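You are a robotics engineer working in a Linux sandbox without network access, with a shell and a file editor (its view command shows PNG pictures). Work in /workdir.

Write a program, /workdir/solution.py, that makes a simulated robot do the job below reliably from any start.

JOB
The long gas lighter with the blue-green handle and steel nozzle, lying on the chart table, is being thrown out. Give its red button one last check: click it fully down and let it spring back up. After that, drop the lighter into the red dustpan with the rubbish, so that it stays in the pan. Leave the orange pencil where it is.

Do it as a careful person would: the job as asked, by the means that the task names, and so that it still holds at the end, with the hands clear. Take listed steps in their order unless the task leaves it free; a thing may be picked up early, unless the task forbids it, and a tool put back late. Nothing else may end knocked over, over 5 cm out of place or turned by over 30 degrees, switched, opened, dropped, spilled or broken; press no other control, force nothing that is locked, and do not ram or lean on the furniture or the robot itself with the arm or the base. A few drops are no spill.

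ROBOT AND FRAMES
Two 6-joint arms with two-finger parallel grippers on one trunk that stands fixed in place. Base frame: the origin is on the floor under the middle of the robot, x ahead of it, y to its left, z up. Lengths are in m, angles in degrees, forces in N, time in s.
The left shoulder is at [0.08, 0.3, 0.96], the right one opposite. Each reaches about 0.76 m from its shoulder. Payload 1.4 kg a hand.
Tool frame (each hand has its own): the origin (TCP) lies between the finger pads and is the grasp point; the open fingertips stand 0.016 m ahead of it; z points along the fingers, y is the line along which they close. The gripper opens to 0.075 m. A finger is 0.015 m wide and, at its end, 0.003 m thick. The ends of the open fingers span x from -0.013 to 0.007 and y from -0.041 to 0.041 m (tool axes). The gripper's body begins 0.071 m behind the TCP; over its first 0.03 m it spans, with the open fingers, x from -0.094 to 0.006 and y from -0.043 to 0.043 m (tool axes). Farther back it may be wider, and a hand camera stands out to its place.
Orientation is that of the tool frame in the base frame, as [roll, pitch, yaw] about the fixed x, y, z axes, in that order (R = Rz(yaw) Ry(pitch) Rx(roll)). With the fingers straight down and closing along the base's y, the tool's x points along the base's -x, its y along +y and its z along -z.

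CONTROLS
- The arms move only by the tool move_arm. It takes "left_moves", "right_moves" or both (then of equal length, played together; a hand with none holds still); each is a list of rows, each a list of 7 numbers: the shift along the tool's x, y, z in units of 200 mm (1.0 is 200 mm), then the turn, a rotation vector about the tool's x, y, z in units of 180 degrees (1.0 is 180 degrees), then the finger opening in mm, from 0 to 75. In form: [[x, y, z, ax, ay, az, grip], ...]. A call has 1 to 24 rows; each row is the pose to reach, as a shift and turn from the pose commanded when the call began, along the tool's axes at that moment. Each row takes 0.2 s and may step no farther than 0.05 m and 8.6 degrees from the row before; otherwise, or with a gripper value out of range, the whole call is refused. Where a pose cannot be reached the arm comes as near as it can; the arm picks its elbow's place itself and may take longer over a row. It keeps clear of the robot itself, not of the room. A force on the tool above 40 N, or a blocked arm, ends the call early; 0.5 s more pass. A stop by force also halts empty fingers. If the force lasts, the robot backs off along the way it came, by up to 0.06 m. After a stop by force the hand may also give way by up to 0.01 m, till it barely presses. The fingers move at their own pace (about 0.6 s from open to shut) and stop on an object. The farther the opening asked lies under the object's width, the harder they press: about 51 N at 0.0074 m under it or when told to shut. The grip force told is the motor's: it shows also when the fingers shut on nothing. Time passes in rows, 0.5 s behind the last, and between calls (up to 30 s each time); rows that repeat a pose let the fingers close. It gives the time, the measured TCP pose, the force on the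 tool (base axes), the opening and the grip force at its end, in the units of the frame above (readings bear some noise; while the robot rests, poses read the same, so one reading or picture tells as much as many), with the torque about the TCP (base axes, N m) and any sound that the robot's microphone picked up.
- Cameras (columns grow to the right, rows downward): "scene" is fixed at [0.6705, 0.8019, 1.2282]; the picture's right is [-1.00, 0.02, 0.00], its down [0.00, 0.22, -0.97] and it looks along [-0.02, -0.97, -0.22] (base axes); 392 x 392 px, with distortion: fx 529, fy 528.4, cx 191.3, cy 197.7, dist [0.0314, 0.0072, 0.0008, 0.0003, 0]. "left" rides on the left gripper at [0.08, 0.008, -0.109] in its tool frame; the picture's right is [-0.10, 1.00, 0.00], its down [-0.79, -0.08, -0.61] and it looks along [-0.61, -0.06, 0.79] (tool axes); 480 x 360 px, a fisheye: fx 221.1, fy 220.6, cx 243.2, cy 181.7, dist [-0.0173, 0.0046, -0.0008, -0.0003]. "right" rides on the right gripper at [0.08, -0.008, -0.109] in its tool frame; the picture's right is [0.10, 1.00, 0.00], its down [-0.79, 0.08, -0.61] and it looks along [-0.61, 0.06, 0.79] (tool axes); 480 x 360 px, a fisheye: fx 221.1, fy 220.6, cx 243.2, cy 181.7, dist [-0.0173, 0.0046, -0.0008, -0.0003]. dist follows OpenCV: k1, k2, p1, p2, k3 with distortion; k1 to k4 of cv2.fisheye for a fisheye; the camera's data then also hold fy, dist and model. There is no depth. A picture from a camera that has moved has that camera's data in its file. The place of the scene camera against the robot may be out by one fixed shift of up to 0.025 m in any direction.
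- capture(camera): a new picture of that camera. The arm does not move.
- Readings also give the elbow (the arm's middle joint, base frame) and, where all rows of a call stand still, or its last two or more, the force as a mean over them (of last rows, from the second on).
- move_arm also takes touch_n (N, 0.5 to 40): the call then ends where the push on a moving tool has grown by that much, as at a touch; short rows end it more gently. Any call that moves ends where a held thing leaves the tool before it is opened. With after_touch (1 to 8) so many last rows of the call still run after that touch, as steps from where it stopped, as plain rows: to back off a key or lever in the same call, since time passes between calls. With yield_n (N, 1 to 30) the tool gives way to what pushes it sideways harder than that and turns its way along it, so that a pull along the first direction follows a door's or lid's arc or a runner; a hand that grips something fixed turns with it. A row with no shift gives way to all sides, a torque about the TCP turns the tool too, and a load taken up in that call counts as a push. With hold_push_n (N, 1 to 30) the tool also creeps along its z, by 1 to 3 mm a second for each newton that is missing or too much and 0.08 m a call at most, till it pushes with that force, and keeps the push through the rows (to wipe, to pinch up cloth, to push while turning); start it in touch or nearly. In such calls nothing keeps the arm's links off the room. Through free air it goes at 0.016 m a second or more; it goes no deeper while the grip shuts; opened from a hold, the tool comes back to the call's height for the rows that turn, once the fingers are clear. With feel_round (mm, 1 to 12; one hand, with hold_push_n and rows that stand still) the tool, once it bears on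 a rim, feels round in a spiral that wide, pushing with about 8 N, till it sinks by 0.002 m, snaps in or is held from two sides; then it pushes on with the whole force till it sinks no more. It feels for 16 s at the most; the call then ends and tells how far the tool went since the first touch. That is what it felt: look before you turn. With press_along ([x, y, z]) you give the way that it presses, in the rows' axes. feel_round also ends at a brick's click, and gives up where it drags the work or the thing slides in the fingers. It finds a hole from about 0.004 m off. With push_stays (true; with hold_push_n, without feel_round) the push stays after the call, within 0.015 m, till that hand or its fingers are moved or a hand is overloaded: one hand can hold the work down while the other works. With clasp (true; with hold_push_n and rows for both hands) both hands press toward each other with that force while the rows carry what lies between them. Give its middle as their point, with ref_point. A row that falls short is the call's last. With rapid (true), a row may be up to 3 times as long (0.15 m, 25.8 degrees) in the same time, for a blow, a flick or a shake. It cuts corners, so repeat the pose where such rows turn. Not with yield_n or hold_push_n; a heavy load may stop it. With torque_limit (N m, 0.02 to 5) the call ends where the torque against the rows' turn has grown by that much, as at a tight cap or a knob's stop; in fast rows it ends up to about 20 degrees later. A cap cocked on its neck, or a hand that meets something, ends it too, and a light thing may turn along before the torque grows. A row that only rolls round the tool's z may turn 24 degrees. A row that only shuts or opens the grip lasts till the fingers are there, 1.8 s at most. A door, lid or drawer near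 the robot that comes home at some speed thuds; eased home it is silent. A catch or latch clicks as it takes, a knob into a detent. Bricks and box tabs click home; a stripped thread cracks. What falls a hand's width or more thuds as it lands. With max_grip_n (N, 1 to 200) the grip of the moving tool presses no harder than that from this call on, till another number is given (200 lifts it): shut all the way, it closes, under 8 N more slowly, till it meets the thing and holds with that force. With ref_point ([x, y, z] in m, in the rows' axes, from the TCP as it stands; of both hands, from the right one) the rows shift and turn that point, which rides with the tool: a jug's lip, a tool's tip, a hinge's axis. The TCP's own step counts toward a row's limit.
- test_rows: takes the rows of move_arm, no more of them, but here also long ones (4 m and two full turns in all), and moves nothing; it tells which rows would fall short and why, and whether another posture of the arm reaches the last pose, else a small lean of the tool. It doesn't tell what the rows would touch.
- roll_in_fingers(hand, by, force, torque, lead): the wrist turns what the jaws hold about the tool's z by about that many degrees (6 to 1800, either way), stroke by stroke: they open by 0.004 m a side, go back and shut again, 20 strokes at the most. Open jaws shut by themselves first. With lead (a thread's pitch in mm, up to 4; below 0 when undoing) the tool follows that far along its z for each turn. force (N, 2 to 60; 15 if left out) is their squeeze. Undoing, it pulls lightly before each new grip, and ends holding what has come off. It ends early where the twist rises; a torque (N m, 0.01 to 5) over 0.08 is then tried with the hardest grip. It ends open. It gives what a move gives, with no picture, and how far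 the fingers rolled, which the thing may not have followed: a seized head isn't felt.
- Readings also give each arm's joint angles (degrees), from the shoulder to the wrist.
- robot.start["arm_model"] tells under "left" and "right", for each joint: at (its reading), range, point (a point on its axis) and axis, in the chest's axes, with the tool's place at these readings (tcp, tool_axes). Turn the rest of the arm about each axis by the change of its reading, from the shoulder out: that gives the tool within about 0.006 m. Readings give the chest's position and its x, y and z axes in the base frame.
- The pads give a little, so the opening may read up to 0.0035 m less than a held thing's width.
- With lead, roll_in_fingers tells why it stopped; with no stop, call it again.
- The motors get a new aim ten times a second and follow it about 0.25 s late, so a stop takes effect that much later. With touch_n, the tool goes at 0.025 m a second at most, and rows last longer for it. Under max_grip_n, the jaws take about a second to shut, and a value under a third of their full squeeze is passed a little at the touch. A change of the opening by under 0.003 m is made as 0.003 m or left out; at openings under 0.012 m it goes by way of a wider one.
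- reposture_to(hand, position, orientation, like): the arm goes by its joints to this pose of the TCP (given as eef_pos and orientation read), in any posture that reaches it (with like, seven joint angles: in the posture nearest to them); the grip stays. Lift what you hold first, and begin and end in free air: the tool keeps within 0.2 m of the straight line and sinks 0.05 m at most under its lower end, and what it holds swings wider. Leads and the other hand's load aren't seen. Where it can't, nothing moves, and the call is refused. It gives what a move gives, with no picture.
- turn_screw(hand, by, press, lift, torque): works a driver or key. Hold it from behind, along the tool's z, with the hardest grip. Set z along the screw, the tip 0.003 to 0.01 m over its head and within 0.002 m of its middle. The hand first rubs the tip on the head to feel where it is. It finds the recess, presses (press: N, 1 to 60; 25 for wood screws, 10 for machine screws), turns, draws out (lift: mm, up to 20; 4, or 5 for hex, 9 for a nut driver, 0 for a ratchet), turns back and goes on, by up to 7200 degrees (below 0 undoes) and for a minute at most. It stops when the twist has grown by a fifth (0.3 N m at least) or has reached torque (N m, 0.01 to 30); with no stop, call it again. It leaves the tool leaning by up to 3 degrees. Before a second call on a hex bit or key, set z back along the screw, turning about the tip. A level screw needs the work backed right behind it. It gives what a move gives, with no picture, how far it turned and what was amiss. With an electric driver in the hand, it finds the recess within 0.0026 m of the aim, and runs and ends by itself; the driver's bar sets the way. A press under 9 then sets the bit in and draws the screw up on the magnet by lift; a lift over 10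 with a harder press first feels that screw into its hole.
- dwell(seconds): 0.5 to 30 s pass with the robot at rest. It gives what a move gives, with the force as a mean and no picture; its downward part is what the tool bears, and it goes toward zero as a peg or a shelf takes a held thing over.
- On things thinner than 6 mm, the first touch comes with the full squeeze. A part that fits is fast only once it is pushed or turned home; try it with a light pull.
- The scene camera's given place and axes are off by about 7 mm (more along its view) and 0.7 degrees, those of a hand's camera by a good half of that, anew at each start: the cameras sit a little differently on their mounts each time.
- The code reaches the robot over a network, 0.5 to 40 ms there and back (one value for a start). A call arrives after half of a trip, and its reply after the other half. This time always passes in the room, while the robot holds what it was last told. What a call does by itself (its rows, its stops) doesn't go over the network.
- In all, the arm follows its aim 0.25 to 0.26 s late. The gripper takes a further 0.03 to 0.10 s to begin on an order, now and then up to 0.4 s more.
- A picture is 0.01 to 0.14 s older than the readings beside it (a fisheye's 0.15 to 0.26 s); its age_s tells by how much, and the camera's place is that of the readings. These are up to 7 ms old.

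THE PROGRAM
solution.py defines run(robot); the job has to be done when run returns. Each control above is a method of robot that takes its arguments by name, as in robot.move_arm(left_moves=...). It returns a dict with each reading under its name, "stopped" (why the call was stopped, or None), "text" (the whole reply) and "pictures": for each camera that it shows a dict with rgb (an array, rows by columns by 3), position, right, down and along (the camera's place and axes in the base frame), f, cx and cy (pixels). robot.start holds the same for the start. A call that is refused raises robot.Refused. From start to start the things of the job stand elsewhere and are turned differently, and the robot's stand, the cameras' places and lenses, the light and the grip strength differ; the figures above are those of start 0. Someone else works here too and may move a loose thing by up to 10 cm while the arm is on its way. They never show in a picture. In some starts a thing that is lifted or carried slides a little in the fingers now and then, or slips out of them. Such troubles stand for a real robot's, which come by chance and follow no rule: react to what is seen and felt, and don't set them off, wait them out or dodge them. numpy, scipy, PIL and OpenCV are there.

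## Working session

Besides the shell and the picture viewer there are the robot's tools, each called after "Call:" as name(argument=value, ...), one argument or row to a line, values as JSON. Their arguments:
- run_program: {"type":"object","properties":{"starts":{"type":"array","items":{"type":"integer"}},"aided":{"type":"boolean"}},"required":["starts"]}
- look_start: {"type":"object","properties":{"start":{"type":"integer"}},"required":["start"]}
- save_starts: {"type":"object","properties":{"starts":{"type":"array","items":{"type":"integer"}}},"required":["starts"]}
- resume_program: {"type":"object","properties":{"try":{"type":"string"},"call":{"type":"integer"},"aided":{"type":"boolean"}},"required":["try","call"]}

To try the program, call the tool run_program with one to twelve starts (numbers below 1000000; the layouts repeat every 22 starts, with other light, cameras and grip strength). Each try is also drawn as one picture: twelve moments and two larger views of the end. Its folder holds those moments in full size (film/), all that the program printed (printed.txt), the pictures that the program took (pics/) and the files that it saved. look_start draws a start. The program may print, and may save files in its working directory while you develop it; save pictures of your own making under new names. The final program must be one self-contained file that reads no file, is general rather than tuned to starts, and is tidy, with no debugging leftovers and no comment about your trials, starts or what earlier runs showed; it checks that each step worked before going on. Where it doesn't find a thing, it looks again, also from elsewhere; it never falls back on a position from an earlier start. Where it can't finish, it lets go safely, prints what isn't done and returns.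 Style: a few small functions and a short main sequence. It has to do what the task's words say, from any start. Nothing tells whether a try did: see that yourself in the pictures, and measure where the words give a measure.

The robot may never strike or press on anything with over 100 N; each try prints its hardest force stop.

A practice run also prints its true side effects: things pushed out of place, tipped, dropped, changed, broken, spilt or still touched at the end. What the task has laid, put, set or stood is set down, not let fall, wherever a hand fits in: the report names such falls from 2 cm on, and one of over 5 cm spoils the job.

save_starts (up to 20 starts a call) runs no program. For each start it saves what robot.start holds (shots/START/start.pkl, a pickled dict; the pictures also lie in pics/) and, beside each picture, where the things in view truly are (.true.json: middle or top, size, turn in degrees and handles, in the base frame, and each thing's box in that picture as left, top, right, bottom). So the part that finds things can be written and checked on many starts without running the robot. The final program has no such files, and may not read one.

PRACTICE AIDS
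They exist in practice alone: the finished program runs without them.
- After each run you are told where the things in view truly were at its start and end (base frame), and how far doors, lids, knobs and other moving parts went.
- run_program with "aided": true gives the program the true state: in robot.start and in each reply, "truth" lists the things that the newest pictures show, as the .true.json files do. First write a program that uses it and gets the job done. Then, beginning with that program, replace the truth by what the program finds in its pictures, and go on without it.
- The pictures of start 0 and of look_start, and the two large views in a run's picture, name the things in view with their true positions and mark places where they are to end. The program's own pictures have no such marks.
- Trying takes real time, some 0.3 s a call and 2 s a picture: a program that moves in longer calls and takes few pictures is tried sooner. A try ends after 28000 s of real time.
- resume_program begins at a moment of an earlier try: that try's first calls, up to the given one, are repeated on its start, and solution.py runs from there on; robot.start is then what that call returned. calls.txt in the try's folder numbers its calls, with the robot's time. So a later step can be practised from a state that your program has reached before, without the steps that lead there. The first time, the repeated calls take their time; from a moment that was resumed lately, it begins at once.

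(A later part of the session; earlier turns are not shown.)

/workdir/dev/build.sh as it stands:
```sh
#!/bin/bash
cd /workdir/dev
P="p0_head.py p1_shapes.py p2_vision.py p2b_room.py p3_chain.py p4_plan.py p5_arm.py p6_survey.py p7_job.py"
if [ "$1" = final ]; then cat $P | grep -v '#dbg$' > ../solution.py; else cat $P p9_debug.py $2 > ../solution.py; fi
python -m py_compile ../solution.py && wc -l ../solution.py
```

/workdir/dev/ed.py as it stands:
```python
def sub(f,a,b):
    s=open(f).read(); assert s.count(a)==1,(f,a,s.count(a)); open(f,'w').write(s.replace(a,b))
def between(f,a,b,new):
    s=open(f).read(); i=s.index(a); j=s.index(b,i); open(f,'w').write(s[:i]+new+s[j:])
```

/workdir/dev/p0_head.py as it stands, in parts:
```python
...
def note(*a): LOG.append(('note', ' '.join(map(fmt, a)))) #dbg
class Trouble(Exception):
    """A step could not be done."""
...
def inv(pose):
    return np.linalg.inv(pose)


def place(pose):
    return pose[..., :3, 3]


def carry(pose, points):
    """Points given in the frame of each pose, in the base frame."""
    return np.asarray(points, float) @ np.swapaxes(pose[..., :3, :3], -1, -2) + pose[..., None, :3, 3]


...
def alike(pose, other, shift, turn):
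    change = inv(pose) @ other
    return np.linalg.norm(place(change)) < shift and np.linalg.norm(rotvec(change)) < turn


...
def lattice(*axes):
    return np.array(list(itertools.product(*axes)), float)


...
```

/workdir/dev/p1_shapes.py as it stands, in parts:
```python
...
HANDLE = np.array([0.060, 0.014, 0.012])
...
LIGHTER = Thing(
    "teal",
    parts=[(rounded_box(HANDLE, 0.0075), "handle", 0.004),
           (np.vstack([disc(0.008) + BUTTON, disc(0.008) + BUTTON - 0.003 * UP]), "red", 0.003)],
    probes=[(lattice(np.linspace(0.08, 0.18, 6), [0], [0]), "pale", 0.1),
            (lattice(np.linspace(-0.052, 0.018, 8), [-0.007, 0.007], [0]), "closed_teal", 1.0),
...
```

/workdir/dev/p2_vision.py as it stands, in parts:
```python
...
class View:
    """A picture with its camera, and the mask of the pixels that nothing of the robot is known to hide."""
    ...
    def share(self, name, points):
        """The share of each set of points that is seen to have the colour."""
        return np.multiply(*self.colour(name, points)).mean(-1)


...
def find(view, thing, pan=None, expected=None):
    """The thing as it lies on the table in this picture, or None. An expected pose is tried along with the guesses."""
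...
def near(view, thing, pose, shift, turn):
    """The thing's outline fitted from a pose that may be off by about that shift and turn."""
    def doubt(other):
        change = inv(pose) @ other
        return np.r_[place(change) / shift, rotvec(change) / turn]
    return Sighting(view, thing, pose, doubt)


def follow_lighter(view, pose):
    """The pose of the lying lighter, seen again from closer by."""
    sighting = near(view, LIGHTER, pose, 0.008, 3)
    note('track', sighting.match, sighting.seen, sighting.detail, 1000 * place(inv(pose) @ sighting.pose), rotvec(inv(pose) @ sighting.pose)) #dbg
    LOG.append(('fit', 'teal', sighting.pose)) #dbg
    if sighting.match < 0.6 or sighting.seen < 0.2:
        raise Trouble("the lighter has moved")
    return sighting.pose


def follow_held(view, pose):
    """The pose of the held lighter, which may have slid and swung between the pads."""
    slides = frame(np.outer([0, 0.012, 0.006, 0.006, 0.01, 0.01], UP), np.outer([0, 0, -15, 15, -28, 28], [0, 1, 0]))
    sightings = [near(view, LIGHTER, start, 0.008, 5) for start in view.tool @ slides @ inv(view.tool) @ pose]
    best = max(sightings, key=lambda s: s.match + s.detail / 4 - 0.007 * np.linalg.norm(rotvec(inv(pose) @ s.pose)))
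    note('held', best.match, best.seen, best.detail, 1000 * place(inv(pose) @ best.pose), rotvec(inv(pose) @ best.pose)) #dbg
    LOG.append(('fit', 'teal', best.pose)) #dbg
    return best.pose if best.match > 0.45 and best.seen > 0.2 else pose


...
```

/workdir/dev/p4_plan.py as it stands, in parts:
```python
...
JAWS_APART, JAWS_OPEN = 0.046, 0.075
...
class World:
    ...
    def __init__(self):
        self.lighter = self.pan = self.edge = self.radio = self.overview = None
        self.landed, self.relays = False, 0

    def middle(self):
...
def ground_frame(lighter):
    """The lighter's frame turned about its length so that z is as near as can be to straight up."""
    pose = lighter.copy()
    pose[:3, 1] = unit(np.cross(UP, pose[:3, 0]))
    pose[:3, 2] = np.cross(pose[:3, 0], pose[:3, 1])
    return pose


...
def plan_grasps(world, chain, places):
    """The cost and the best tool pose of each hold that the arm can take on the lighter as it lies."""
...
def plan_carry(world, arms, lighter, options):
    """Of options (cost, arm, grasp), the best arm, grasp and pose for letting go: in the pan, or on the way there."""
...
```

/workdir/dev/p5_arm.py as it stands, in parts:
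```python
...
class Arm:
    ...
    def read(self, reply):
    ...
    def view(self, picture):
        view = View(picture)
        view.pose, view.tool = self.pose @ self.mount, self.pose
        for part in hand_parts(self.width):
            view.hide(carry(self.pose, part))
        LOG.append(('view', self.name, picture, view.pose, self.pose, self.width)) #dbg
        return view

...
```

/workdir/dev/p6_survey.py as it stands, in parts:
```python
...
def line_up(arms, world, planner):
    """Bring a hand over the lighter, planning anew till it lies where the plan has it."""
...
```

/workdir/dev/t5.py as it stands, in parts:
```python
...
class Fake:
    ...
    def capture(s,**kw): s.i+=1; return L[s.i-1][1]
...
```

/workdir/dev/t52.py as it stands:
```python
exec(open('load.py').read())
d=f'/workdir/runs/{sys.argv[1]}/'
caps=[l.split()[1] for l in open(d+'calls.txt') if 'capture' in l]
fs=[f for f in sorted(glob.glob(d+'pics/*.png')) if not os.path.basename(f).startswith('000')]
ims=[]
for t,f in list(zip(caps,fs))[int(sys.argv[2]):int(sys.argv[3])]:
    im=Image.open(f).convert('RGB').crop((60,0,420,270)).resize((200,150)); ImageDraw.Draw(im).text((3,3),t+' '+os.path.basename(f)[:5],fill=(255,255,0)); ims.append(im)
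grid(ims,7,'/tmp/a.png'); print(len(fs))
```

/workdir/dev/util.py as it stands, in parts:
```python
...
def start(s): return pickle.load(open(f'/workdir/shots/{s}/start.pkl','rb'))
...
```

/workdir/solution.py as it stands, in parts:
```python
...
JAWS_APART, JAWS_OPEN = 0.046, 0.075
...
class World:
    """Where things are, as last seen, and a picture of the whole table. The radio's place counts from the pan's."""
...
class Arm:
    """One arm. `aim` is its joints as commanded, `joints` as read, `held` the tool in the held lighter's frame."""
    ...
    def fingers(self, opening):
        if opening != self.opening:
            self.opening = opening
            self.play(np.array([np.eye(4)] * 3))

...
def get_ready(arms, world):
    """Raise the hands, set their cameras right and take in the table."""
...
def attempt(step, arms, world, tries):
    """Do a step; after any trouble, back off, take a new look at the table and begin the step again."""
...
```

```bash
cd /workdir; awk '$2>=60 && $2<=83' runs/033_start502/calls.txt | tr '\n' ';'; echo; awk '$2>=140 && $2<=166' runs/033_start502/calls.txt | tr '\n' ';'; echo; echo; awk '$2>=103 && $2<=122' runs/033_start500/calls.txt | tr '\n' ';'; echo; cat dev/p9_debug.py | head -80; grep -n "#dbg" dev/p[5-7]*.py | cut -c1-200; cat dev/ed.py
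```

```text
29 60.3 s move_arm;30 61.3 s dwell;31 61.4 s capture;32 63.1 s move_arm;33 63.9 s move_arm;34 64.9 s dwell;35 64.9 s capture;36 65.9 s move_arm;37 67.0 s dwell;38 67.0 s capture;39 67.8 s move_arm;40 68.6 s move_arm;41 69.7 s move_arm;42 71.9 s move_arm;43 73.2 s move_arm;44 74.6 s move_arm;45 77.9 s move_arm;46 80.5 s move_arm;47 81.5 s dwell;48 81.5 s capture;
73 140.8 s dwell;74 140.9 s capture;75 142.5 s move_arm;76 143.2 s move_arm;77 144.0 s move_arm;78 145.0 s dwell;79 145.1 s capture;80 145.8 s move_arm;81 146.6 s move_arm;82 147.3 s move_arm;83 148.4 s dwell;84 148.4 s capture;85 149.6 s move_arm;86 150.3 s move_arm;87 151.4 s dwell;88 151.4 s capture;89 152.4 s move_arm;90 153.2 s move_arm;91 153.9 s move_arm;92 155.6 s move_arm;93 157.3 s move_arm;94 158.7 s move_arm;95 160.0 s move_arm;96 162.4 s move_arm;97 163.9 s move_arm;98 165.0 s dwell;99 165.0 s capture;

65 103.3 s move_arm;66 104.3 s dwell;67 104.3 s capture;68 107.0 s move_arm;69 109.4 s move_arm;70 110.4 s dwell;71 110.5 s capture;72 111.9 s move_arm;73 112.9 s dwell;74 113.0 s capture;75 114.3 s move_arm;76 115.0 s move_arm;77 117.4 s move_arm;78 118.9 s move_arm;79 120.0 s dwell;80 120.0 s capture;


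_run = run
def run(robot):
    import pickle, traceback, time
    globals()['ROBOT'] = robot
    t0 = time.process_time()
    try:
        _run(robot)
    except Exception:
        note(traceback.format_exc()); print(traceback.format_exc()[-600:])
    pickle.dump(LOG, open('log.pkl', 'wb'))
    open('notes.txt', 'w').write('\n'.join(e[1] for e in LOG if e[0] == 'note') + '\n')
    print('cpu', round(time.process_time() - t0))
dev/p5_arm.py:26:        LOG.append(('read', self.name, {k: v for k, v in reply.items() if k != 'pictures'})) #dbg
dev/p5_arm.py:36:                note('STOPPED', self.stopped) #dbg
dev/p5_arm.py:40:        before = self.aim, self.joints #dbg
dev/p5_arm.py:43:        LOG.append(('cmd', self.name, *before, joints, self.joints, self.force)) #dbg
dev/p5_arm.py:58:            note('REANCHOR', self.aim - self.joints) #dbg
dev/p5_arm.py:66:            note('settle', _, 1000 * error, 'slack', round(float(self.chain.slack(goal))), self.force) #dbg
dev/p5_arm.py:91:        LOG.append(('view', self.name, picture, view.pose, self.pose, self.width)) #dbg
dev/p5_arm.py:103:            note('calib', self.name, fit.x, fit.fun) #dbg
dev/p6_survey.py:41:    note('travel', arm.name, len(tried), _, arm.chain.nearest(goal)) #dbg
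dev/p6_survey.py:82:        note('room', length, 1000 * place(edge) @ edge[:3, 0], bearing(edge[:3, 0]), 'radio', likeness, 1000 * radio) #dbg
dev/p6_survey.py:151:            note('tip', height, 1000 * carry(inv(lighter) @ arm.pose, [FINGERTIP])[0], 'want', 1000 * carry(offset, [FINGERTIP])[0]) #dbg
dev/p7_job.py:20:    note('PRESS plan', arm.name, cost, 'tilt', np.degrees(np.arccos(-offset[2, 2])), 'yaw', bearing(-offset[:3, 0])) #dbg
dev/p7_job.py:31:        note('bear', newtons, arm.force, 1000 * place(arm.pose), arm.clicked) #dbg
dev/p7_job.py:38:    note('CONTACT', 1000 * place(arm.pose - goal), arm.force) #dbg
dev/p7_job.py:79:    note('hold', arm.width * 1000, 1000 * place(gripped(arm.held)), rotvec(gripped(arm.held) @ inv(FINGERS_DOWN))) #dbg
dev/p7_job.py:88:    note('before grip', 1000 * place(inv(lighter) @ arm.pose), 1000 * place(offset), arm.force) #dbg
dev/p7_job.py:124:        note('CAUGHT') #dbg
dev/p7_job.py:173:        except Trouble as trouble: #dbg
dev/p7_job.py:174:            note('TROUBLE', trouble) #dbg
dev/p7_job.py:175:            if count == tries: #dbg
dev/p7_job.py:176:                raise #dbg
def sub(f,a,b):
    s=open(f).read(); assert s.count(a)==1,(f,a,s.count(a)); open(f,'w').write(s.replace(a,b))
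def between(f,a,b,new):
    s=open(f).read(); i=s.index(a); j=s.index(b,i); open(f,'w').write(s[:i]+new+s[j:])
```

View /tmp/s506.png

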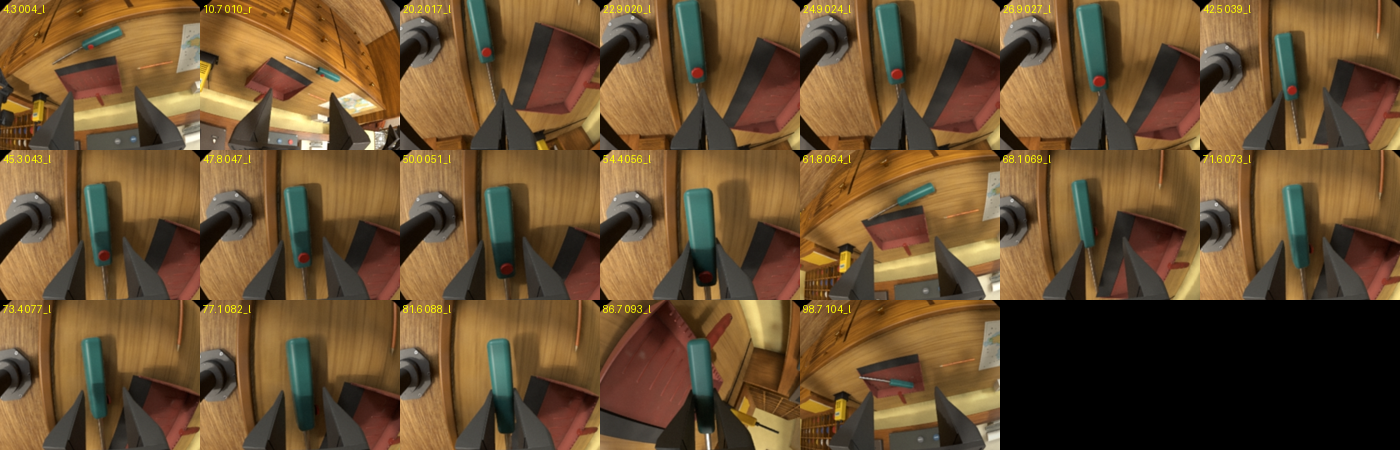

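View /tmp/s510.png

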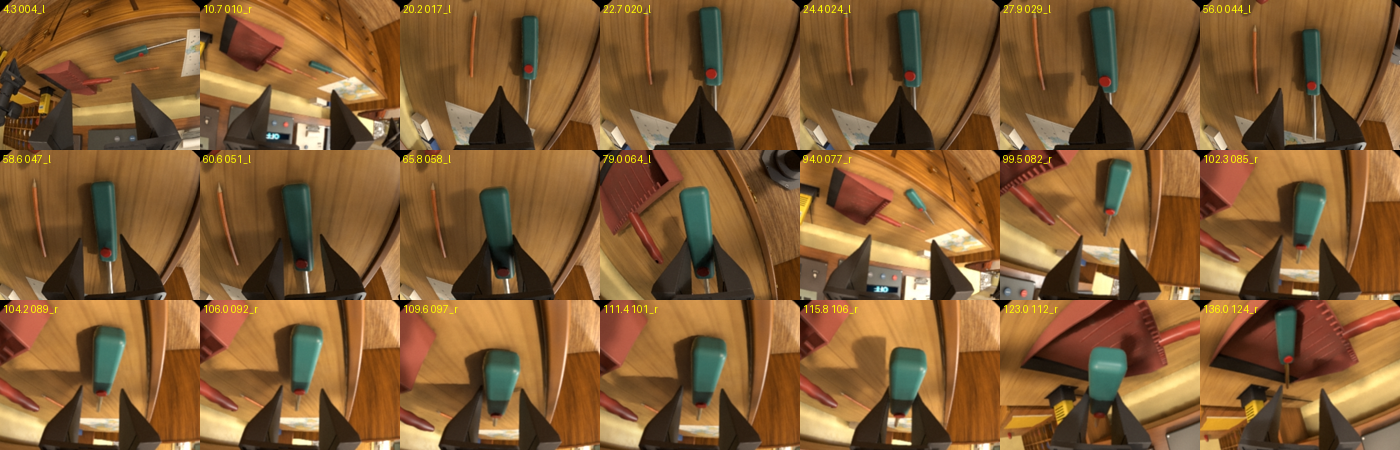

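```bash
cd /workdir/dev; for s in 505 508 509; do python t52.py 033_start$s 0 49; cp /tmp/a.png /tmp/s$s.png; done; python - <<'E'
from PIL import Image
ims=[Image.open(f'/tmp/s{s}.png') for s in (505,508,509)]
o=Image.new('RGB',(max(i.width for i in ims),sum(i.height+10 for i in ims)))
y=0
for i in ims: o.paste(i,(0,y)); y+=i.height+10
o.save('/tmp/b.png')
E
cat load.py; ls ../runs/033_start500/pics | sed -n 1,12p; cat ../runs/033_start500/pics/137_right.json; grep -n "follow_lighter" p*.py; grep -n -A14 "^def choose_grasp" p7_job.py;  grep -n -A18 "^def pick_up" p7_job.py
```

```text
18
21
17
import time
for _f in "p0_head.py p1_shapes.py p2_vision.py p2b_room.py p3_chain.py p4_plan.py p5_arm.py p6_survey.py p7_job.py".split(): exec(compile(open('/workdir/dev/'+_f).read(),_f,'exec'))
from util import *
def toolpose(r,h):
    return frame(r[h+'_eef_pos'],np.degrees(Rotation.from_euler('xyz',r[h+'_orientation'],degrees=True).as_rotvec()))
def true_lighter(t):
    return frame(t['centre'],[0,0,t['yaw']])@frame([-0.0675,0,0])
def true_pan(t):
    return frame([*t['centre'][:2],TABLE],[0,0,t['yaw']])@frame([0.0415,0,0])
def draw(view,items,k=2,box=None):
    im=view.rgb.astype(np.uint8).copy(); im[view.clear<.5]=im[view.clear<.5]//2+np.array([0,0,50],np.uint8)
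    im=cv2.resize(im,None,fx=k,fy=k,interpolation=cv2.INTER_CUBIC)
    for thing,pose in items:
        for part in thing.parts:
            pts,edge,n,found,seen=edges_near(view,pose,part,2.5)
            for u,f in zip(view.pixels(carry(pose,pts)),found):
                cv2.circle(im,tuple(np.clip((u+.5)*k-.5,-99,9999).round().astype(int).tolist()),1,(0,255,0) if f else (255,0,255),-1)
        if thing is LIGHTER:
            u=view.pixels(carry(pose,[[NOZZLE_END,0,0]]))[0]; cv2.circle(im,tuple(np.clip((u+.5)*k-.5,-99,9999).round().astype(int).tolist()),3,(255,255,0),1)
    if box: im=im[box[1]*k:box[3]*k,box[0]*k:box[2]*k]
    return im
000_left.json
000_left.png
000_right.json
000_right.png
000_scene.json
000_scene.png
004_left.json
004_left.png
010_right.json
010_right.png
017_left.json
017_left.png
{"position": [0.5169, -0.1237, 0.9468], "right": [-0.9, 0.4016, -0.1697], "down": [-0.0448, 0.3019, 0.9522], "along": [0.4336, 0.8647, -0.2538], "f": 221.1, "cx": 243.2, "cy": 181.7, "fy": 220.6, "dist": [-0.0173, 0.0046, -0.0008, -0.0003], "model": "fisheye", "age_s": 0.156}p2_vision.py:221:def follow_lighter(view, pose):
p6_survey.py:150:            lighter = follow_lighter(arm.look(), lighter)
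64:def choose_grasp(arms, world):
65-    """The grasp that is best together with the way of letting go that it leads to; never one on the button."""
66-    places = (HANDLE_PLACES if upright(world.lighter) else HANDLE_PLACES[:2]) + NOZZLE_PLACES
67-    options = [(cost, arm, grasp) for arm in arms for cost, grasp in plan_grasps(world, arm.chain, places)]
68-    arm, grasp, _ = plan_carry(world, arms, ground_frame(world.lighter), options)
69-    return arm, inv(world.lighter) @ ground_frame(world.lighter) @ grasp, JAWS_APART
70-
71-
72-def look_past_load(arm):
73-    """Measure how the lighter sits in the fingers, and give the picture with the lighter masked out."""
74-    view = arm.look()
75-    if not arm.holding():
76-        raise Trouble("the lighter is not in the fingers")
77-    arm.held = inv(follow_held(view, arm.pose @ inv(arm.held))) @ arm.pose
78-    view.hide_lighter(arm.pose @ inv(arm.held))
83:def pick_up(arms, world):
84-    arm, offset, lighter = line_up(arms, world, choose_grasp)
85-    lighter = descend(arm, lighter, offset, (0.035, 0.012))
86-    arm.settle(lighter @ offset)
87-    arm.held = inv(lighter) @ ground_frame(lighter) @ gripped(inv(ground_frame(lighter)) @ arm.pose)
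88-    note('before grip', 1000 * place(inv(lighter) @ arm.pose), 1000 * place(offset), arm.force) #dbg
89-    arm.fingers(0)
90-    if not arm.holding() or (offset[0, 3] > HANDLE[0] and arm.width > NOZZLE_WIDTH + 0.002):
91-        arm.fingers(JAWS_APART)
92-        raise Trouble("the fingers have not shut on the lighter alone")
93-    arm.rise(0.04)
94-    look_past_load(arm)
95-    return arm
96-
97-
98-def line_up_release(arm, arms, world):
99-    """Carry the lighter over its place and give the tool's goal, planning anew if it slid or the pan is elsewhere."""
100-    for _ in range(4):
101-        hold, planned = gripped(arm.held), world.pan
```

View /tmp/b.png

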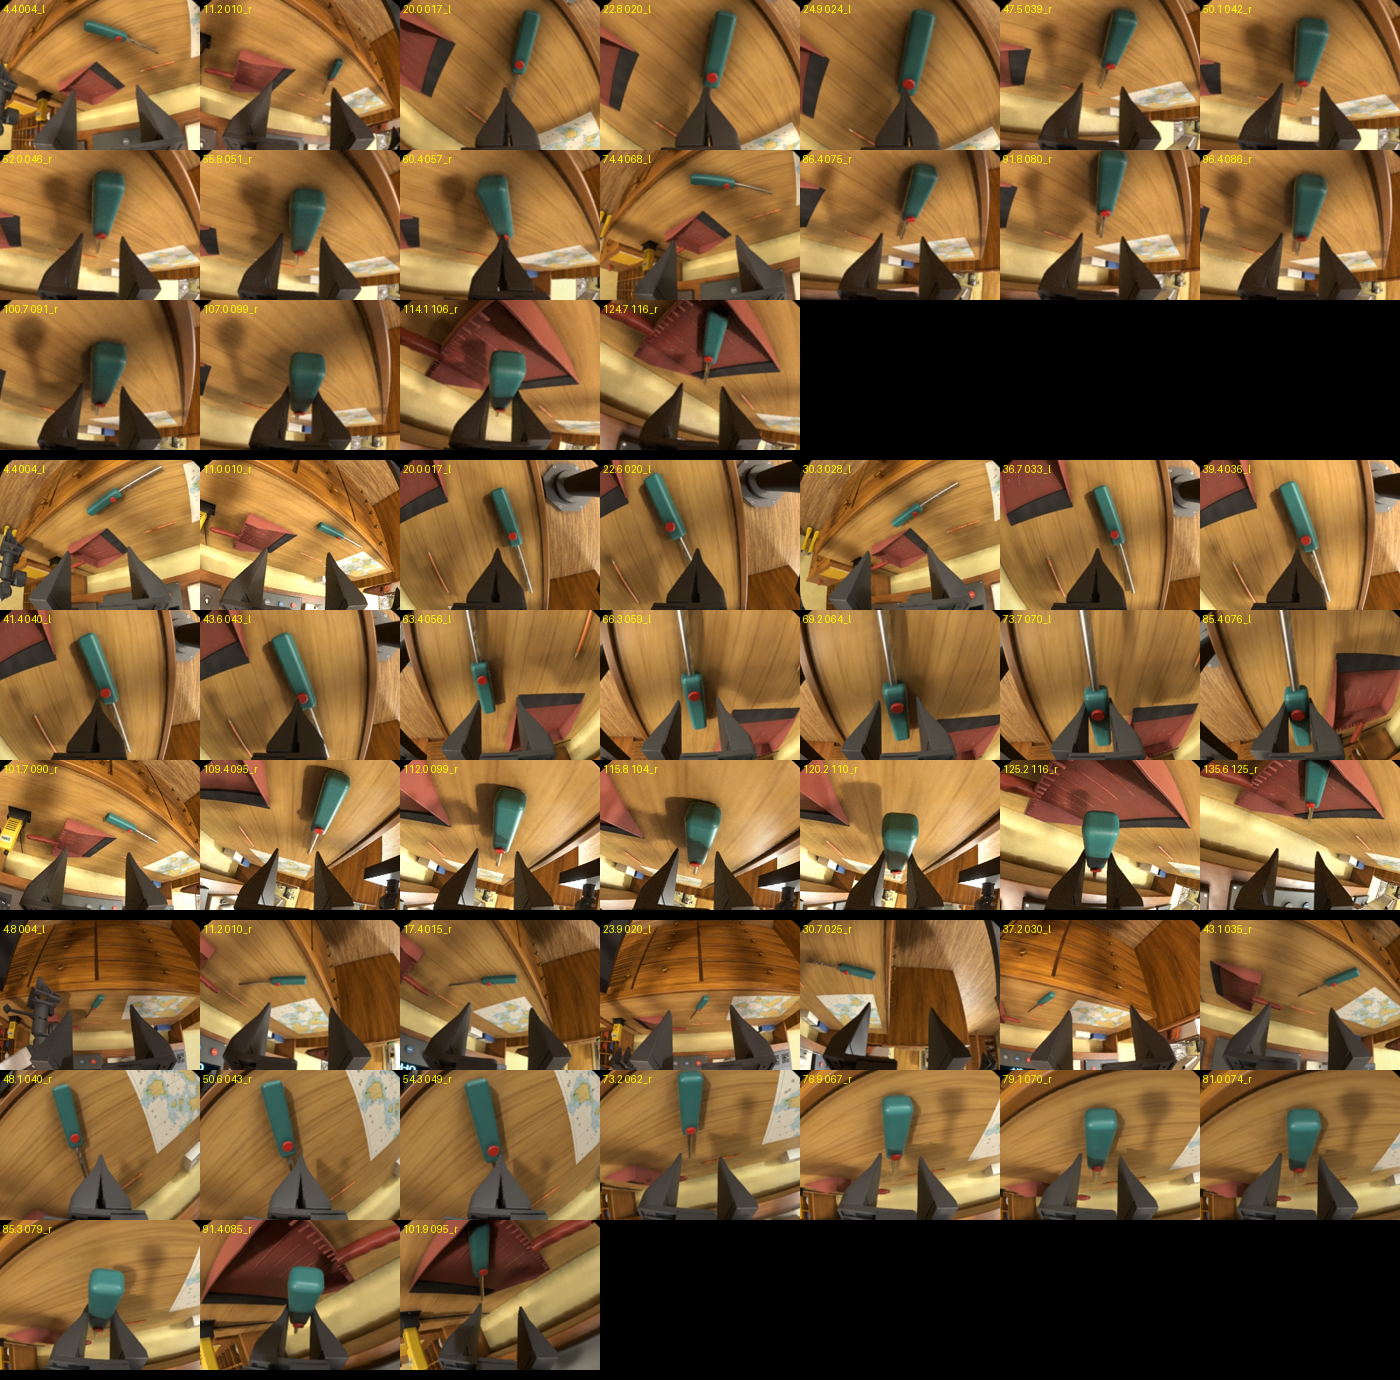

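```bash
cd /workdir/dev; python - <<'E'
from ed import *
sub('p2_vision.py','''    """The pose of the lying lighter, seen again from closer by."""
    sighting = near(view, LIGHTER, pose, 0.008, 3)
    if sighting.match < 0.6 or sighting.seen < 0.2:
        raise Trouble("the lighter has moved")
    return sighting.pose
''','''    """The pose of the lying lighter, seen again from closer by; it stays as it was if the pan hides the lighter."""
    sighting = near(view, LIGHTER, pose, 0.008, 3)
    if sighting.match > 0.6 and sighting.seen > 0.2:
        return sighting.pose
    if view.share("pan", carry(pose, lattice(np.linspace(-0.055, 0.015, 8), [-0.008, 0, 0.008], [HANDLE[2]]))) > 0.5:
        return pose
    raise Trouble("the lighter has moved")
''')
sub('p4_plan.py','''        self.landed, self.relays = False, 0
''','''        self.landed, self.relays, self.grasps_tried = False, 0, []
''')
sub('p7_job.py','''    options = [(cost, arm, grasp) for arm in arms for cost, grasp in plan_grasps(world, arm.chain, places)]
    arm, grasp, _ = plan_carry(world, arms, ground_frame(world.lighter), options)
    return arm, inv(world.lighter) @ ground_frame(world.lighter) @ grasp, JAWS_APART
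''','''    ground = ground_frame(world.lighter)
    options = [(cost + sum(alike(ground @ grasp, tried, 0.025, 20) for tried in world.grasps_tried) ** 2, arm, grasp)
               for arm in arms for cost, grasp in plan_grasps(world, arm.chain, places)]
    arm, grasp, _ = plan_carry(world, arms, ground, options)
    return arm, inv(world.lighter) @ ground @ grasp, JAWS_APART
''')
sub('p7_job.py','''    """The grasp that is best together with the way of letting go that it leads to; never one on the button."""
''','''    """The best grasp, counting the way of letting go that it leads to; never on the button, and rather a new one."""
''')
sub('p7_job.py','''    arm, offset, lighter = line_up(arms, world, choose_grasp)
''','''    arm, offset, lighter = line_up(arms, world, choose_grasp)
    world.grasps_tried.append(lighter @ offset)
''')
E
cat > t63.py <<'E'
exec(open('load.py').read())
import json
def load(run,n):
    f=glob.glob(f'/workdir/runs/{run}/pics/{n:03d}_*.png')[0]
    p=json.load(open(f[:-3]+'json')); p['rgb']=np.array(Image.open(f).convert('RGB'))
    return View(p)
pts=lattice(np.linspace(-0.055, 0.015, 8), [-0.008, 0, 0.008], [HANDLE[2]])
for run,seqs in (('033_start500',[(86,90),(130,133,137),(147,151,155),(166,169,173),(183,187,190),(200,204,207),(217,220,223),(234,239,242),(251,256,259)]),('033_start508',[(17,20)])):
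  for seq in seqs:
    v=load(run,seq[0]); s=find(v,LIGHTER)
    if not s: print(seq,'none'); continue
    pose=s.pose; out=[]
    for n in seq[1:]:
        v=load(run,n); s=near(v,LIGHTER,pose,0.008,3)
        out.append(f'{n}: match {s.match:.2f} seen {s.seen:.2f} shift {1000*np.linalg.norm(place(s.pose-pose)):.1f} pan {v.share("pan",carry(pose,pts)):.2f}')
        try: pose=follow_lighter(v,pose)
        except Trouble: out.append('MOVED')
    print(run,seq[0],out)
E
python t63.py
```

```text
033_start500 86 ['90: match 0.00 seen 1.00 shift 0.0 pan 0.00', 'MOVED']
033_start500 130 ['133: match 0.75 seen 1.00 shift 4.7 pan 0.06', '137: match 0.18 seen 0.92 shift 2.6 pan 1.00', 'MOVED']
033_start500 147 ['151: match 0.77 seen 1.00 shift 4.2 pan 0.04', '155: match 0.40 seen 1.00 shift 1.5 pan 0.94', 'MOVED']
033_start500 166 ['169: match 0.78 seen 1.00 shift 2.3 pan 0.00', '173: match 0.56 seen 0.81 shift 3.7 pan 0.81', 'MOVED']
033_start500 183 ['187: match 0.78 seen 1.00 shift 2.0 pan 0.00', '190: match 0.48 seen 0.65 shift 1.3 pan 0.63', 'MOVED']
033_start500 200 ['204: match 0.74 seen 1.00 shift 3.5 pan 0.09', '207: match 0.35 seen 1.00 shift 1.5 pan 0.96', 'MOVED']
033_start500 217 ['220: match 0.77 seen 1.00 shift 1.9 pan 0.00', '223: match 0.54 seen 1.00 shift 1.5 pan 0.72', 'MOVED']
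033_start500 234 ['239: match 0.79 seen 1.00 shift 1.2 pan 0.03', '242: match 0.41 seen 0.88 shift 3.2 pan 0.93', 'MOVED']
033_start500 251 ['256: match 0.74 seen 1.00 shift 1.7 pan 0.06', '259: match 0.45 seen 0.98 shift 1.2 pan 0.95', 'MOVED']
033_start508 17 ['20: match 0.00 seen 1.00 shift 0.0 pan 0.00', 'MOVED']Traceback (most recent call last):
  File "<stdin>", line 2, in <module>
  File "/workdir/dev/ed.py", line 2, in sub
    s=open(f).read(); assert s.count(a)==1,(f,a,s.count(a)); open(f,'w').write(s.replace(a,b))
                             ^^^^^^^^^^^^^
AssertionError: ('p2_vision.py', '    """The pose of the lying lighter, seen again from closer by."""\n    sighting = near(view, LIGHTER, pose, 0.008, 3)\n    if sighting.match < 0.6 or sighting.seen < 0.2:\n        raise Trouble("the lighter has moved")\n    return sighting.pose\n', 0)
```

```bash
cd /workdir/dev; sed -n 221,230p p2_vision.py; python - <<'E'
from ed import *
between('p2_vision.py','def follow_lighter(','def follow_held(','''def follow_lighter(view, pose):
    """The pose of the lying lighter, seen again from closer by; it stays as it was if the pan hides the lighter."""
    sighting = near(view, LIGHTER, pose, 0.008, 3)
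    note('follow', sighting.match, sighting.seen, 1000 * place(sighting.pose - pose)) #dbg
    if sighting.match > 0.6 and sighting.seen > 0.2:
        return sighting.pose
    if view.share("pan", carry(pose, lattice(np.linspace(-0.055, 0.015, 8), [-0.008, 0, 0.008], [HANDLE[2]]))) > 0.5:
        note('HIDDEN') #dbg
        return pose
    raise Trouble("the lighter has moved")


''')
sub('p4_plan.py','''        self.landed, self.relays = False, 0
''','''        self.landed, self.relays, self.grasps_tried = False, 0, []
''')
sub('p7_job.py','''    options = [(cost, arm, grasp) for arm in arms for cost, grasp in plan_grasps(world, arm.chain, places)]
    arm, grasp, _ = plan_carry(world, arms, ground_frame(world.lighter), options)
    return arm, inv(world.lighter) @ ground_frame(world.lighter) @ grasp, JAWS_APART
''','''    ground = ground_frame(world.lighter)
    options = [(cost + sum(alike(ground @ grasp, tried, 0.025, 20) for tried in world.grasps_tried) ** 2, arm, grasp)
               for arm in arms for cost, grasp in plan_grasps(world, arm.chain, places)]
    arm, grasp, _ = plan_carry(world, arms, ground, options)
    return arm, inv(world.lighter) @ ground @ grasp, JAWS_APART
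''')
sub('p7_job.py','''    """The grasp that is best together with the way of letting go that it leads to; never one on the button."""
''','''    """The best grasp, counting the way of letting go that it leads to; never on the button, and rather a new one."""
''')
sub('p7_job.py','''    arm, offset, lighter = line_up(arms, world, choose_grasp)
''','''    arm, offset, lighter = line_up(arms, world, choose_grasp)
    world.grasps_tried.append(lighter @ offset)
''')
E
python t63.py; ./build.sh; awk '$2>=146 && $2<=156' ../runs/033_start500/calls.txt | tr '\n' ';'
```

```text
def follow_lighter(view, pose):
    """The pose of the lying lighter, seen again from closer by."""
    sighting = near(view, LIGHTER, pose, 0.008, 3)
    note('track', sighting.match, sighting.seen, sighting.detail, 1000 * place(inv(pose) @ sighting.pose), rotvec(inv(pose) @ sighting.pose)) #dbg
    LOG.append(('fit', 'teal', sighting.pose)) #dbg
    if sighting.match < 0.6 or sighting.seen < 0.2:
        raise Trouble("the lighter has moved")
    return sighting.pose


033_start500 86 ['90: match 0.00 seen 1.00 shift 0.0 pan 0.00', 'MOVED']
033_start500 130 ['133: match 0.75 seen 1.00 shift 4.7 pan 0.06', '137: match 0.18 seen 0.92 shift 2.6 pan 1.00']
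033_start500 147 ['151: match 0.77 seen 1.00 shift 4.2 pan 0.04', '155: match 0.40 seen 1.00 shift 1.5 pan 0.94']
033_start500 166 ['169: match 0.78 seen 1.00 shift 2.3 pan 0.00', '173: match 0.56 seen 0.81 shift 3.7 pan 0.81']
033_start500 183 ['187: match 0.78 seen 1.00 shift 2.0 pan 0.00', '190: match 0.48 seen 0.65 shift 1.3 pan 0.63']
033_start500 200 ['204: match 0.74 seen 1.00 shift 3.5 pan 0.09', '207: match 0.35 seen 1.00 shift 1.5 pan 0.96']
033_start500 217 ['220: match 0.77 seen 1.00 shift 1.9 pan 0.00', '223: match 0.54 seen 1.00 shift 1.5 pan 0.72']
033_start500 234 ['239: match 0.79 seen 1.00 shift 1.2 pan 0.03', '242: match 0.41 seen 0.88 shift 3.2 pan 0.93']
033_start500 251 ['256: match 0.74 seen 1.00 shift 1.7 pan 0.06', '259: match 0.45 seen 0.98 shift 1.2 pan 0.95']
033_start508 17 ['20: match 0.00 seen 1.00 shift 0.0 pan 0.00', 'MOVED']
1341 ../solution.py
96 146.0 s move_arm;97 147.0 s dwell;98 147.0 s capture;99 148.4 s move_arm;100 149.5 s move_arm;101 150.2 s move_arm;102 152.6 s move_arm;103 154.3 s move_arm;104 155.3 s dwell;105 155.4 s capture;
```

Call:
run_program(
  starts=[500],
)

```text
start 500: the program ran to its end; ended at 174 s after 108 calls; force stops 0; side effects: none; picture: runs/034_start500/film.png
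truly, at the start (base frame, m): lighter button middle [0.627, 0.15, 0.909], slid to -0.0 (shut 0.0, open 0.003); long gas lighter middle [0.598, 0.166, 0.892], turned 152.0 degrees; dustpan middle [0.617, -0.152, 0.912], turned -30.0 degrees; pilot book door latch middle [0.455, -0.258, 0.84], turned to 0.0 degrees (shut 0.0, open 90.0); portable radio middle [0.7, -0.4, 1.015], turned -90.0 degrees; harbour chart middle [0.65, 0.54, 0.88], its own corners [[0.489, 0.742, 0.88], [0.511, 0.322, 0.88], [0.811, 0.338, 0.881], [0.789, 0.758, 0.88]], 100% lying open; top chart drawer middle [0.628, 0.53, 0.743], slid to 0.0 (shut 0.0, open 0.336); chart pencil middle [0.782, 0.18, 0.884], turned -90.0 degrees; top navigation drawer middle [0.631, 0.01, 0.724], slid to 0.0 (shut 0.0, open 0.336); pilot book door middle [0.471, -0.339, 0.476], turned to 0.0 degrees (shut 0.0, open 105.0); fourth chart drawer middle [0.628, 0.53, 0.597], slid to -0.0 (shut 0.0, open 0.336)
truly, at the end (base frame, m): lighter button middle [0.661, -0.199, 0.913], slid to -0.0 (shut 0.0, open 0.003); long gas lighter middle [0.691, -0.186, 0.896], turned 23.0 degrees; dustpan middle [0.617, -0.152, 0.912], turned -30.0 degrees; pilot book door latch middle [0.455, -0.258, 0.84], turned to 0.0 degrees (shut 0.0, open 90.0); portable radio middle [0.7, -0.4, 1.015], turned -90.0 degrees; harbour chart middle [0.65, 0.54, 0.88], its own corners [[0.489, 0.742, 0.88], [0.511, 0.322, 0.88], [0.811, 0.338, 0.881], [0.789, 0.758, 0.88]], 100% lying open
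truly, parts that move: lighter button slides from 0 (shut) to 3 (open) mm: -0 at the start, -0 to 3 on the way, -0 at the end; pilot book door latch turns from 0 (shut) to 90 (open) degrees: 0 at the start, 0 to 0 on the way, 0 at the end; top chart drawer slides from 0 (shut) to 336 (open) mm: 0 at the start, 0 to 0 on the way, 0 at the end; top navigation drawer slides from 0 (shut) to 336 (open) mm: 0 at the start, 0 to 0 on the way, 0 at the end; pilot book door turns from 0 (shut) to 105 (open) degrees: 0 at the start, 0 to 0 on the way, 0 at the end; fourth chart drawer slides from 0 (shut) to 336 (open) mm: -0 at the start, -0 to -0 on the way, -0 at the end; plotter power button slides from 0 (shut) to 3 (open) mm: -0 at the start, -0 to -0 on the way, -0 at the end; plotter mark button slides from 0 (shut) to 3 (open) mm: -0 at the start, -0 to -0 on the way, -0 at the end
cpu 43
```

```bash
cd /workdir; grep -E "TROUBLE|HIDDEN|CAUGHT|STOPPED|hold|before grip" runs/034_start500/notes.txt | cut -c1-160; cd dev; python t52.py 034_start500 0 49; mkdir -p bak8; cp p*.py bak8/; ./build.sh final; cp ../solution.py final_v6.py; diff final_v5.py final_v6.py; awk 'length>120' ../solution.py | wc -l; python -m pyflakes ../solution.py 2>/dev/null; python -m py_compile ../solution.py && echo ok
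```

```text
TROUBLE the lighter has moved
before grip [103.3   0.6   8.2] [104.1  -0.    5.3] [ 1.  -2.   3.2]
hold 8.90 [103.3  -0.    8.2] [ 56.2   0.  171. ]
hold 8.90 [103.3  -0.    8.2] [ 56.2   0.  171. ]
before grip [-32.3   4.4  15.3] [-32.2   3.7  12.6] [0.7 0.2 1.1]
hold 27.30 [-31.9   0.   16.9] [  0.  -18.7   0. ]
hold 27.30 [-31.6   0.   16.8] [  0.  -18.9   0. ]
21
1288 ../solution.py
389c389
<     """The pose of the lying lighter, seen again from closer by."""
---
>     """The pose of the lying lighter, seen again from closer by; it stays as it was if the pan hides the lighter."""
391,393c391,395
<     if sighting.match < 0.6 or sighting.seen < 0.2:
<         raise Trouble("the lighter has moved")
<     return sighting.pose
---
>     if sighting.match > 0.6 and sighting.seen > 0.2:
>         return sighting.pose
>     if view.share("pan", carry(pose, lattice(np.linspace(-0.055, 0.015, 8), [-0.008, 0, 0.008], [HANDLE[2]]))) > 0.5:
>         return pose
>     raise Trouble("the lighter has moved")
588c590
<         self.landed, self.relays = False, 0
---
>         self.landed, self.relays, self.grasps_tried = False, 0, []
1154c1156
<     """The grasp that is best together with the way of letting go that it leads to; never one on the button."""
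---
>     """The best grasp, counting the way of letting go that it leads to; never on the button, and rather a new one."""
1156,1158c1158,1162
<     options = [(cost, arm, grasp) for arm in arms for cost, grasp in plan_grasps(world, arm.chain, places)]
<     arm, grasp, _ = plan_carry(world, arms, ground_frame(world.lighter), options)
<     return arm, inv(world.lighter) @ ground_frame(world.lighter) @ grasp, JAWS_APART
---
>     ground = ground_frame(world.lighter)
>     options = [(cost + sum(alike(ground @ grasp, tried, 0.025, 20) for tried in world.grasps_tried) ** 2, arm, grasp)
>                for arm in arms for cost, grasp in plan_grasps(world, arm.chain, places)]
>     arm, grasp, _ = plan_carry(world, arms, ground, options)
>     return arm, inv(world.lighter) @ ground @ grasp, JAWS_APART
1172a1177
>     world.grasps_tried.append(lighter @ offset)
0
ok
```

```bash
cd /workdir/dev; ./build.sh; cat >> ../solution.py <<'E'


def _run(robot):
    import json, glob
    from PIL import Image
    print(sorted(robot.start))
    if "arm_model" not in robot.start:
        import pickle
        first = pickle.load(open('/workdir/shots/500/start.pkl', 'rb'))
        robot.start["arm_model"] = first["arm_model"]
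    robot.start["pictures"] = {name: robot.capture(camera=name)["pictures"][name] for name in ("left", "right", "scene")}
    arms, world = [Arm(robot, name) for name in ("left", "right")], World()
    for arm in arms:
        arm.opening = -1
        arm.fingers(JAWS_OPEN)
    get_ready(arms, world)
    attempt(throw_out, arms, world, 12)
E
ls ../shots | head -3
```

```text
1341 ../solution.py
0
1
10
```

Call:
save_starts(
  starts=[500],
)

```text
shots/500: start.pkl, pics/000_scene.true.json, pics/000_right.true.json, pics/000_left.true.json
```

Call:
resume_program(
  try="033_start500",
  call=103,
)

```text
start 500: the program ran to its end; ended at 213 s after 51 calls; force stops 0; side effects: none; picture: runs/036_start500/film.png
truly, at the start (base frame, m): lighter button middle [0.627, 0.15, 0.909], slid to -0.0 (shut 0.0, open 0.003); long gas lighter middle [0.598, 0.166, 0.892], turned 152.0 degrees; dustpan middle [0.617, -0.152, 0.912], turned -30.0 degrees; pilot book door latch middle [0.455, -0.258, 0.84], turned to 0.0 degrees (shut 0.0, open 90.0); portable radio middle [0.7, -0.4, 1.015], turned -90.0 degrees; harbour chart middle [0.65, 0.54, 0.88], its own corners [[0.489, 0.742, 0.88], [0.511, 0.322, 0.88], [0.811, 0.338, 0.881], [0.789, 0.758, 0.88]], 100% lying open; top chart drawer middle [0.628, 0.53, 0.743], slid to 0.0 (shut 0.0, open 0.336); chart pencil middle [0.782, 0.18, 0.884], turned -90.0 degrees; top navigation drawer middle [0.631, 0.01, 0.724], slid to 0.0 (shut 0.0, open 0.336); pilot book door middle [0.471, -0.339, 0.476], turned to 0.0 degrees (shut 0.0, open 105.0); fourth chart drawer middle [0.628, 0.53, 0.597], slid to -0.0 (shut 0.0, open 0.336)
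truly, at the end (base frame, m): lighter button middle [0.656, -0.2, 0.913], slid to -0.0 (shut 0.0, open 0.003); long gas lighter middle [0.687, -0.191, 0.896], turned 16.0 degrees; dustpan middle [0.617, -0.152, 0.912], turned -30.0 degrees; pilot book door latch middle [0.455, -0.258, 0.84], turned to 0.0 degrees (shut 0.0, open 90.0); portable radio middle [0.7, -0.4, 1.015], turned -90.0 degrees; harbour chart middle [0.65, 0.54, 0.88], its own corners [[0.489, 0.742, 0.88], [0.511, 0.322, 0.88], [0.811, 0.338, 0.881], [0.789, 0.758, 0.88]], 100% lying open
truly, parts that move: lighter button slides from 0 (shut) to 3 (open) mm: -0 at the start, -0 to 3 on the way, -0 at the end; pilot book door latch turns from 0 (shut) to 90 (open) degrees: 0 at the start, 0 to 0 on the way, 0 at the end; top chart drawer slides from 0 (shut) to 336 (open) mm: 0 at the start, 0 to 0 on the way, 0 at the end; top navigation drawer slides from 0 (shut) to 336 (open) mm: 0 at the start, 0 to 0 on the way, 0 at the end; pilot book door turns from 0 (shut) to 105 (open) degrees: 0 at the start, 0 to 0 on the way, 0 at the end; fourth chart drawer slides from 0 (shut) to 336 (open) mm: -0 at the start, -0 to -0 on the way, -0 at the end; plotter power button slides from 0 (shut) to 3 (open) mm: -0 at the start, -0 to -0 on the way, -0 at the end; plotter mark button slides from 0 (shut) to 3 (open) mm: -0 at the start, -0 to -0 on the way, -0 at the end
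['arm_model', 'chest axes', 'chest position', 'left_eef_pos', 'left_elbow', 'left_gripper_force', 'left_gripper_width', 'left_joint angles', 'left_mean force', 'left_orientation', 'left_wrist_force', 'left_wrist_torque', 'pictures', "right joints allow a turn about the tool's z of", 'right_eef_pos', 'right_elbow', 'right_gripper_force', 'right_gripper_width', 'right_joint angles', 'right_mean force', 'right_orientation', 'right_wrist_force', 'right_wrist_torque', 'stopped', 'text', 'time']
cpu 5
```

```bash
cd /workdir; grep -E "TROUBLE|HIDDEN|CAUGHT|STOPPED|hold|before grip|follow" runs/036_start500/notes.txt | cut -c1-160; cd dev; ./build.sh final; cmp ../solution.py final_v6.py && echo final; grep -n "dbg\|note(\|LOG\|pickle\|open(" ../solution.py
```

```text
follow 0.76 1.00 [ 1.  -0.3  0. ]
follow 0.27 1.00 [ 1.1  1.2 -0.2]
HIDDEN
before grip [-0.3  1.1 11.4] [ 0.9  1.6 10.8] [-2.5 -1.7 -0.4]
hold 27.40 [1.4 0.  7.4] [  0.  -37.1   0. ]
hold 27.10 [ 1.9  0.  10.7] [  0.  -39.1   0. ]
1288 ../solution.py
final
```

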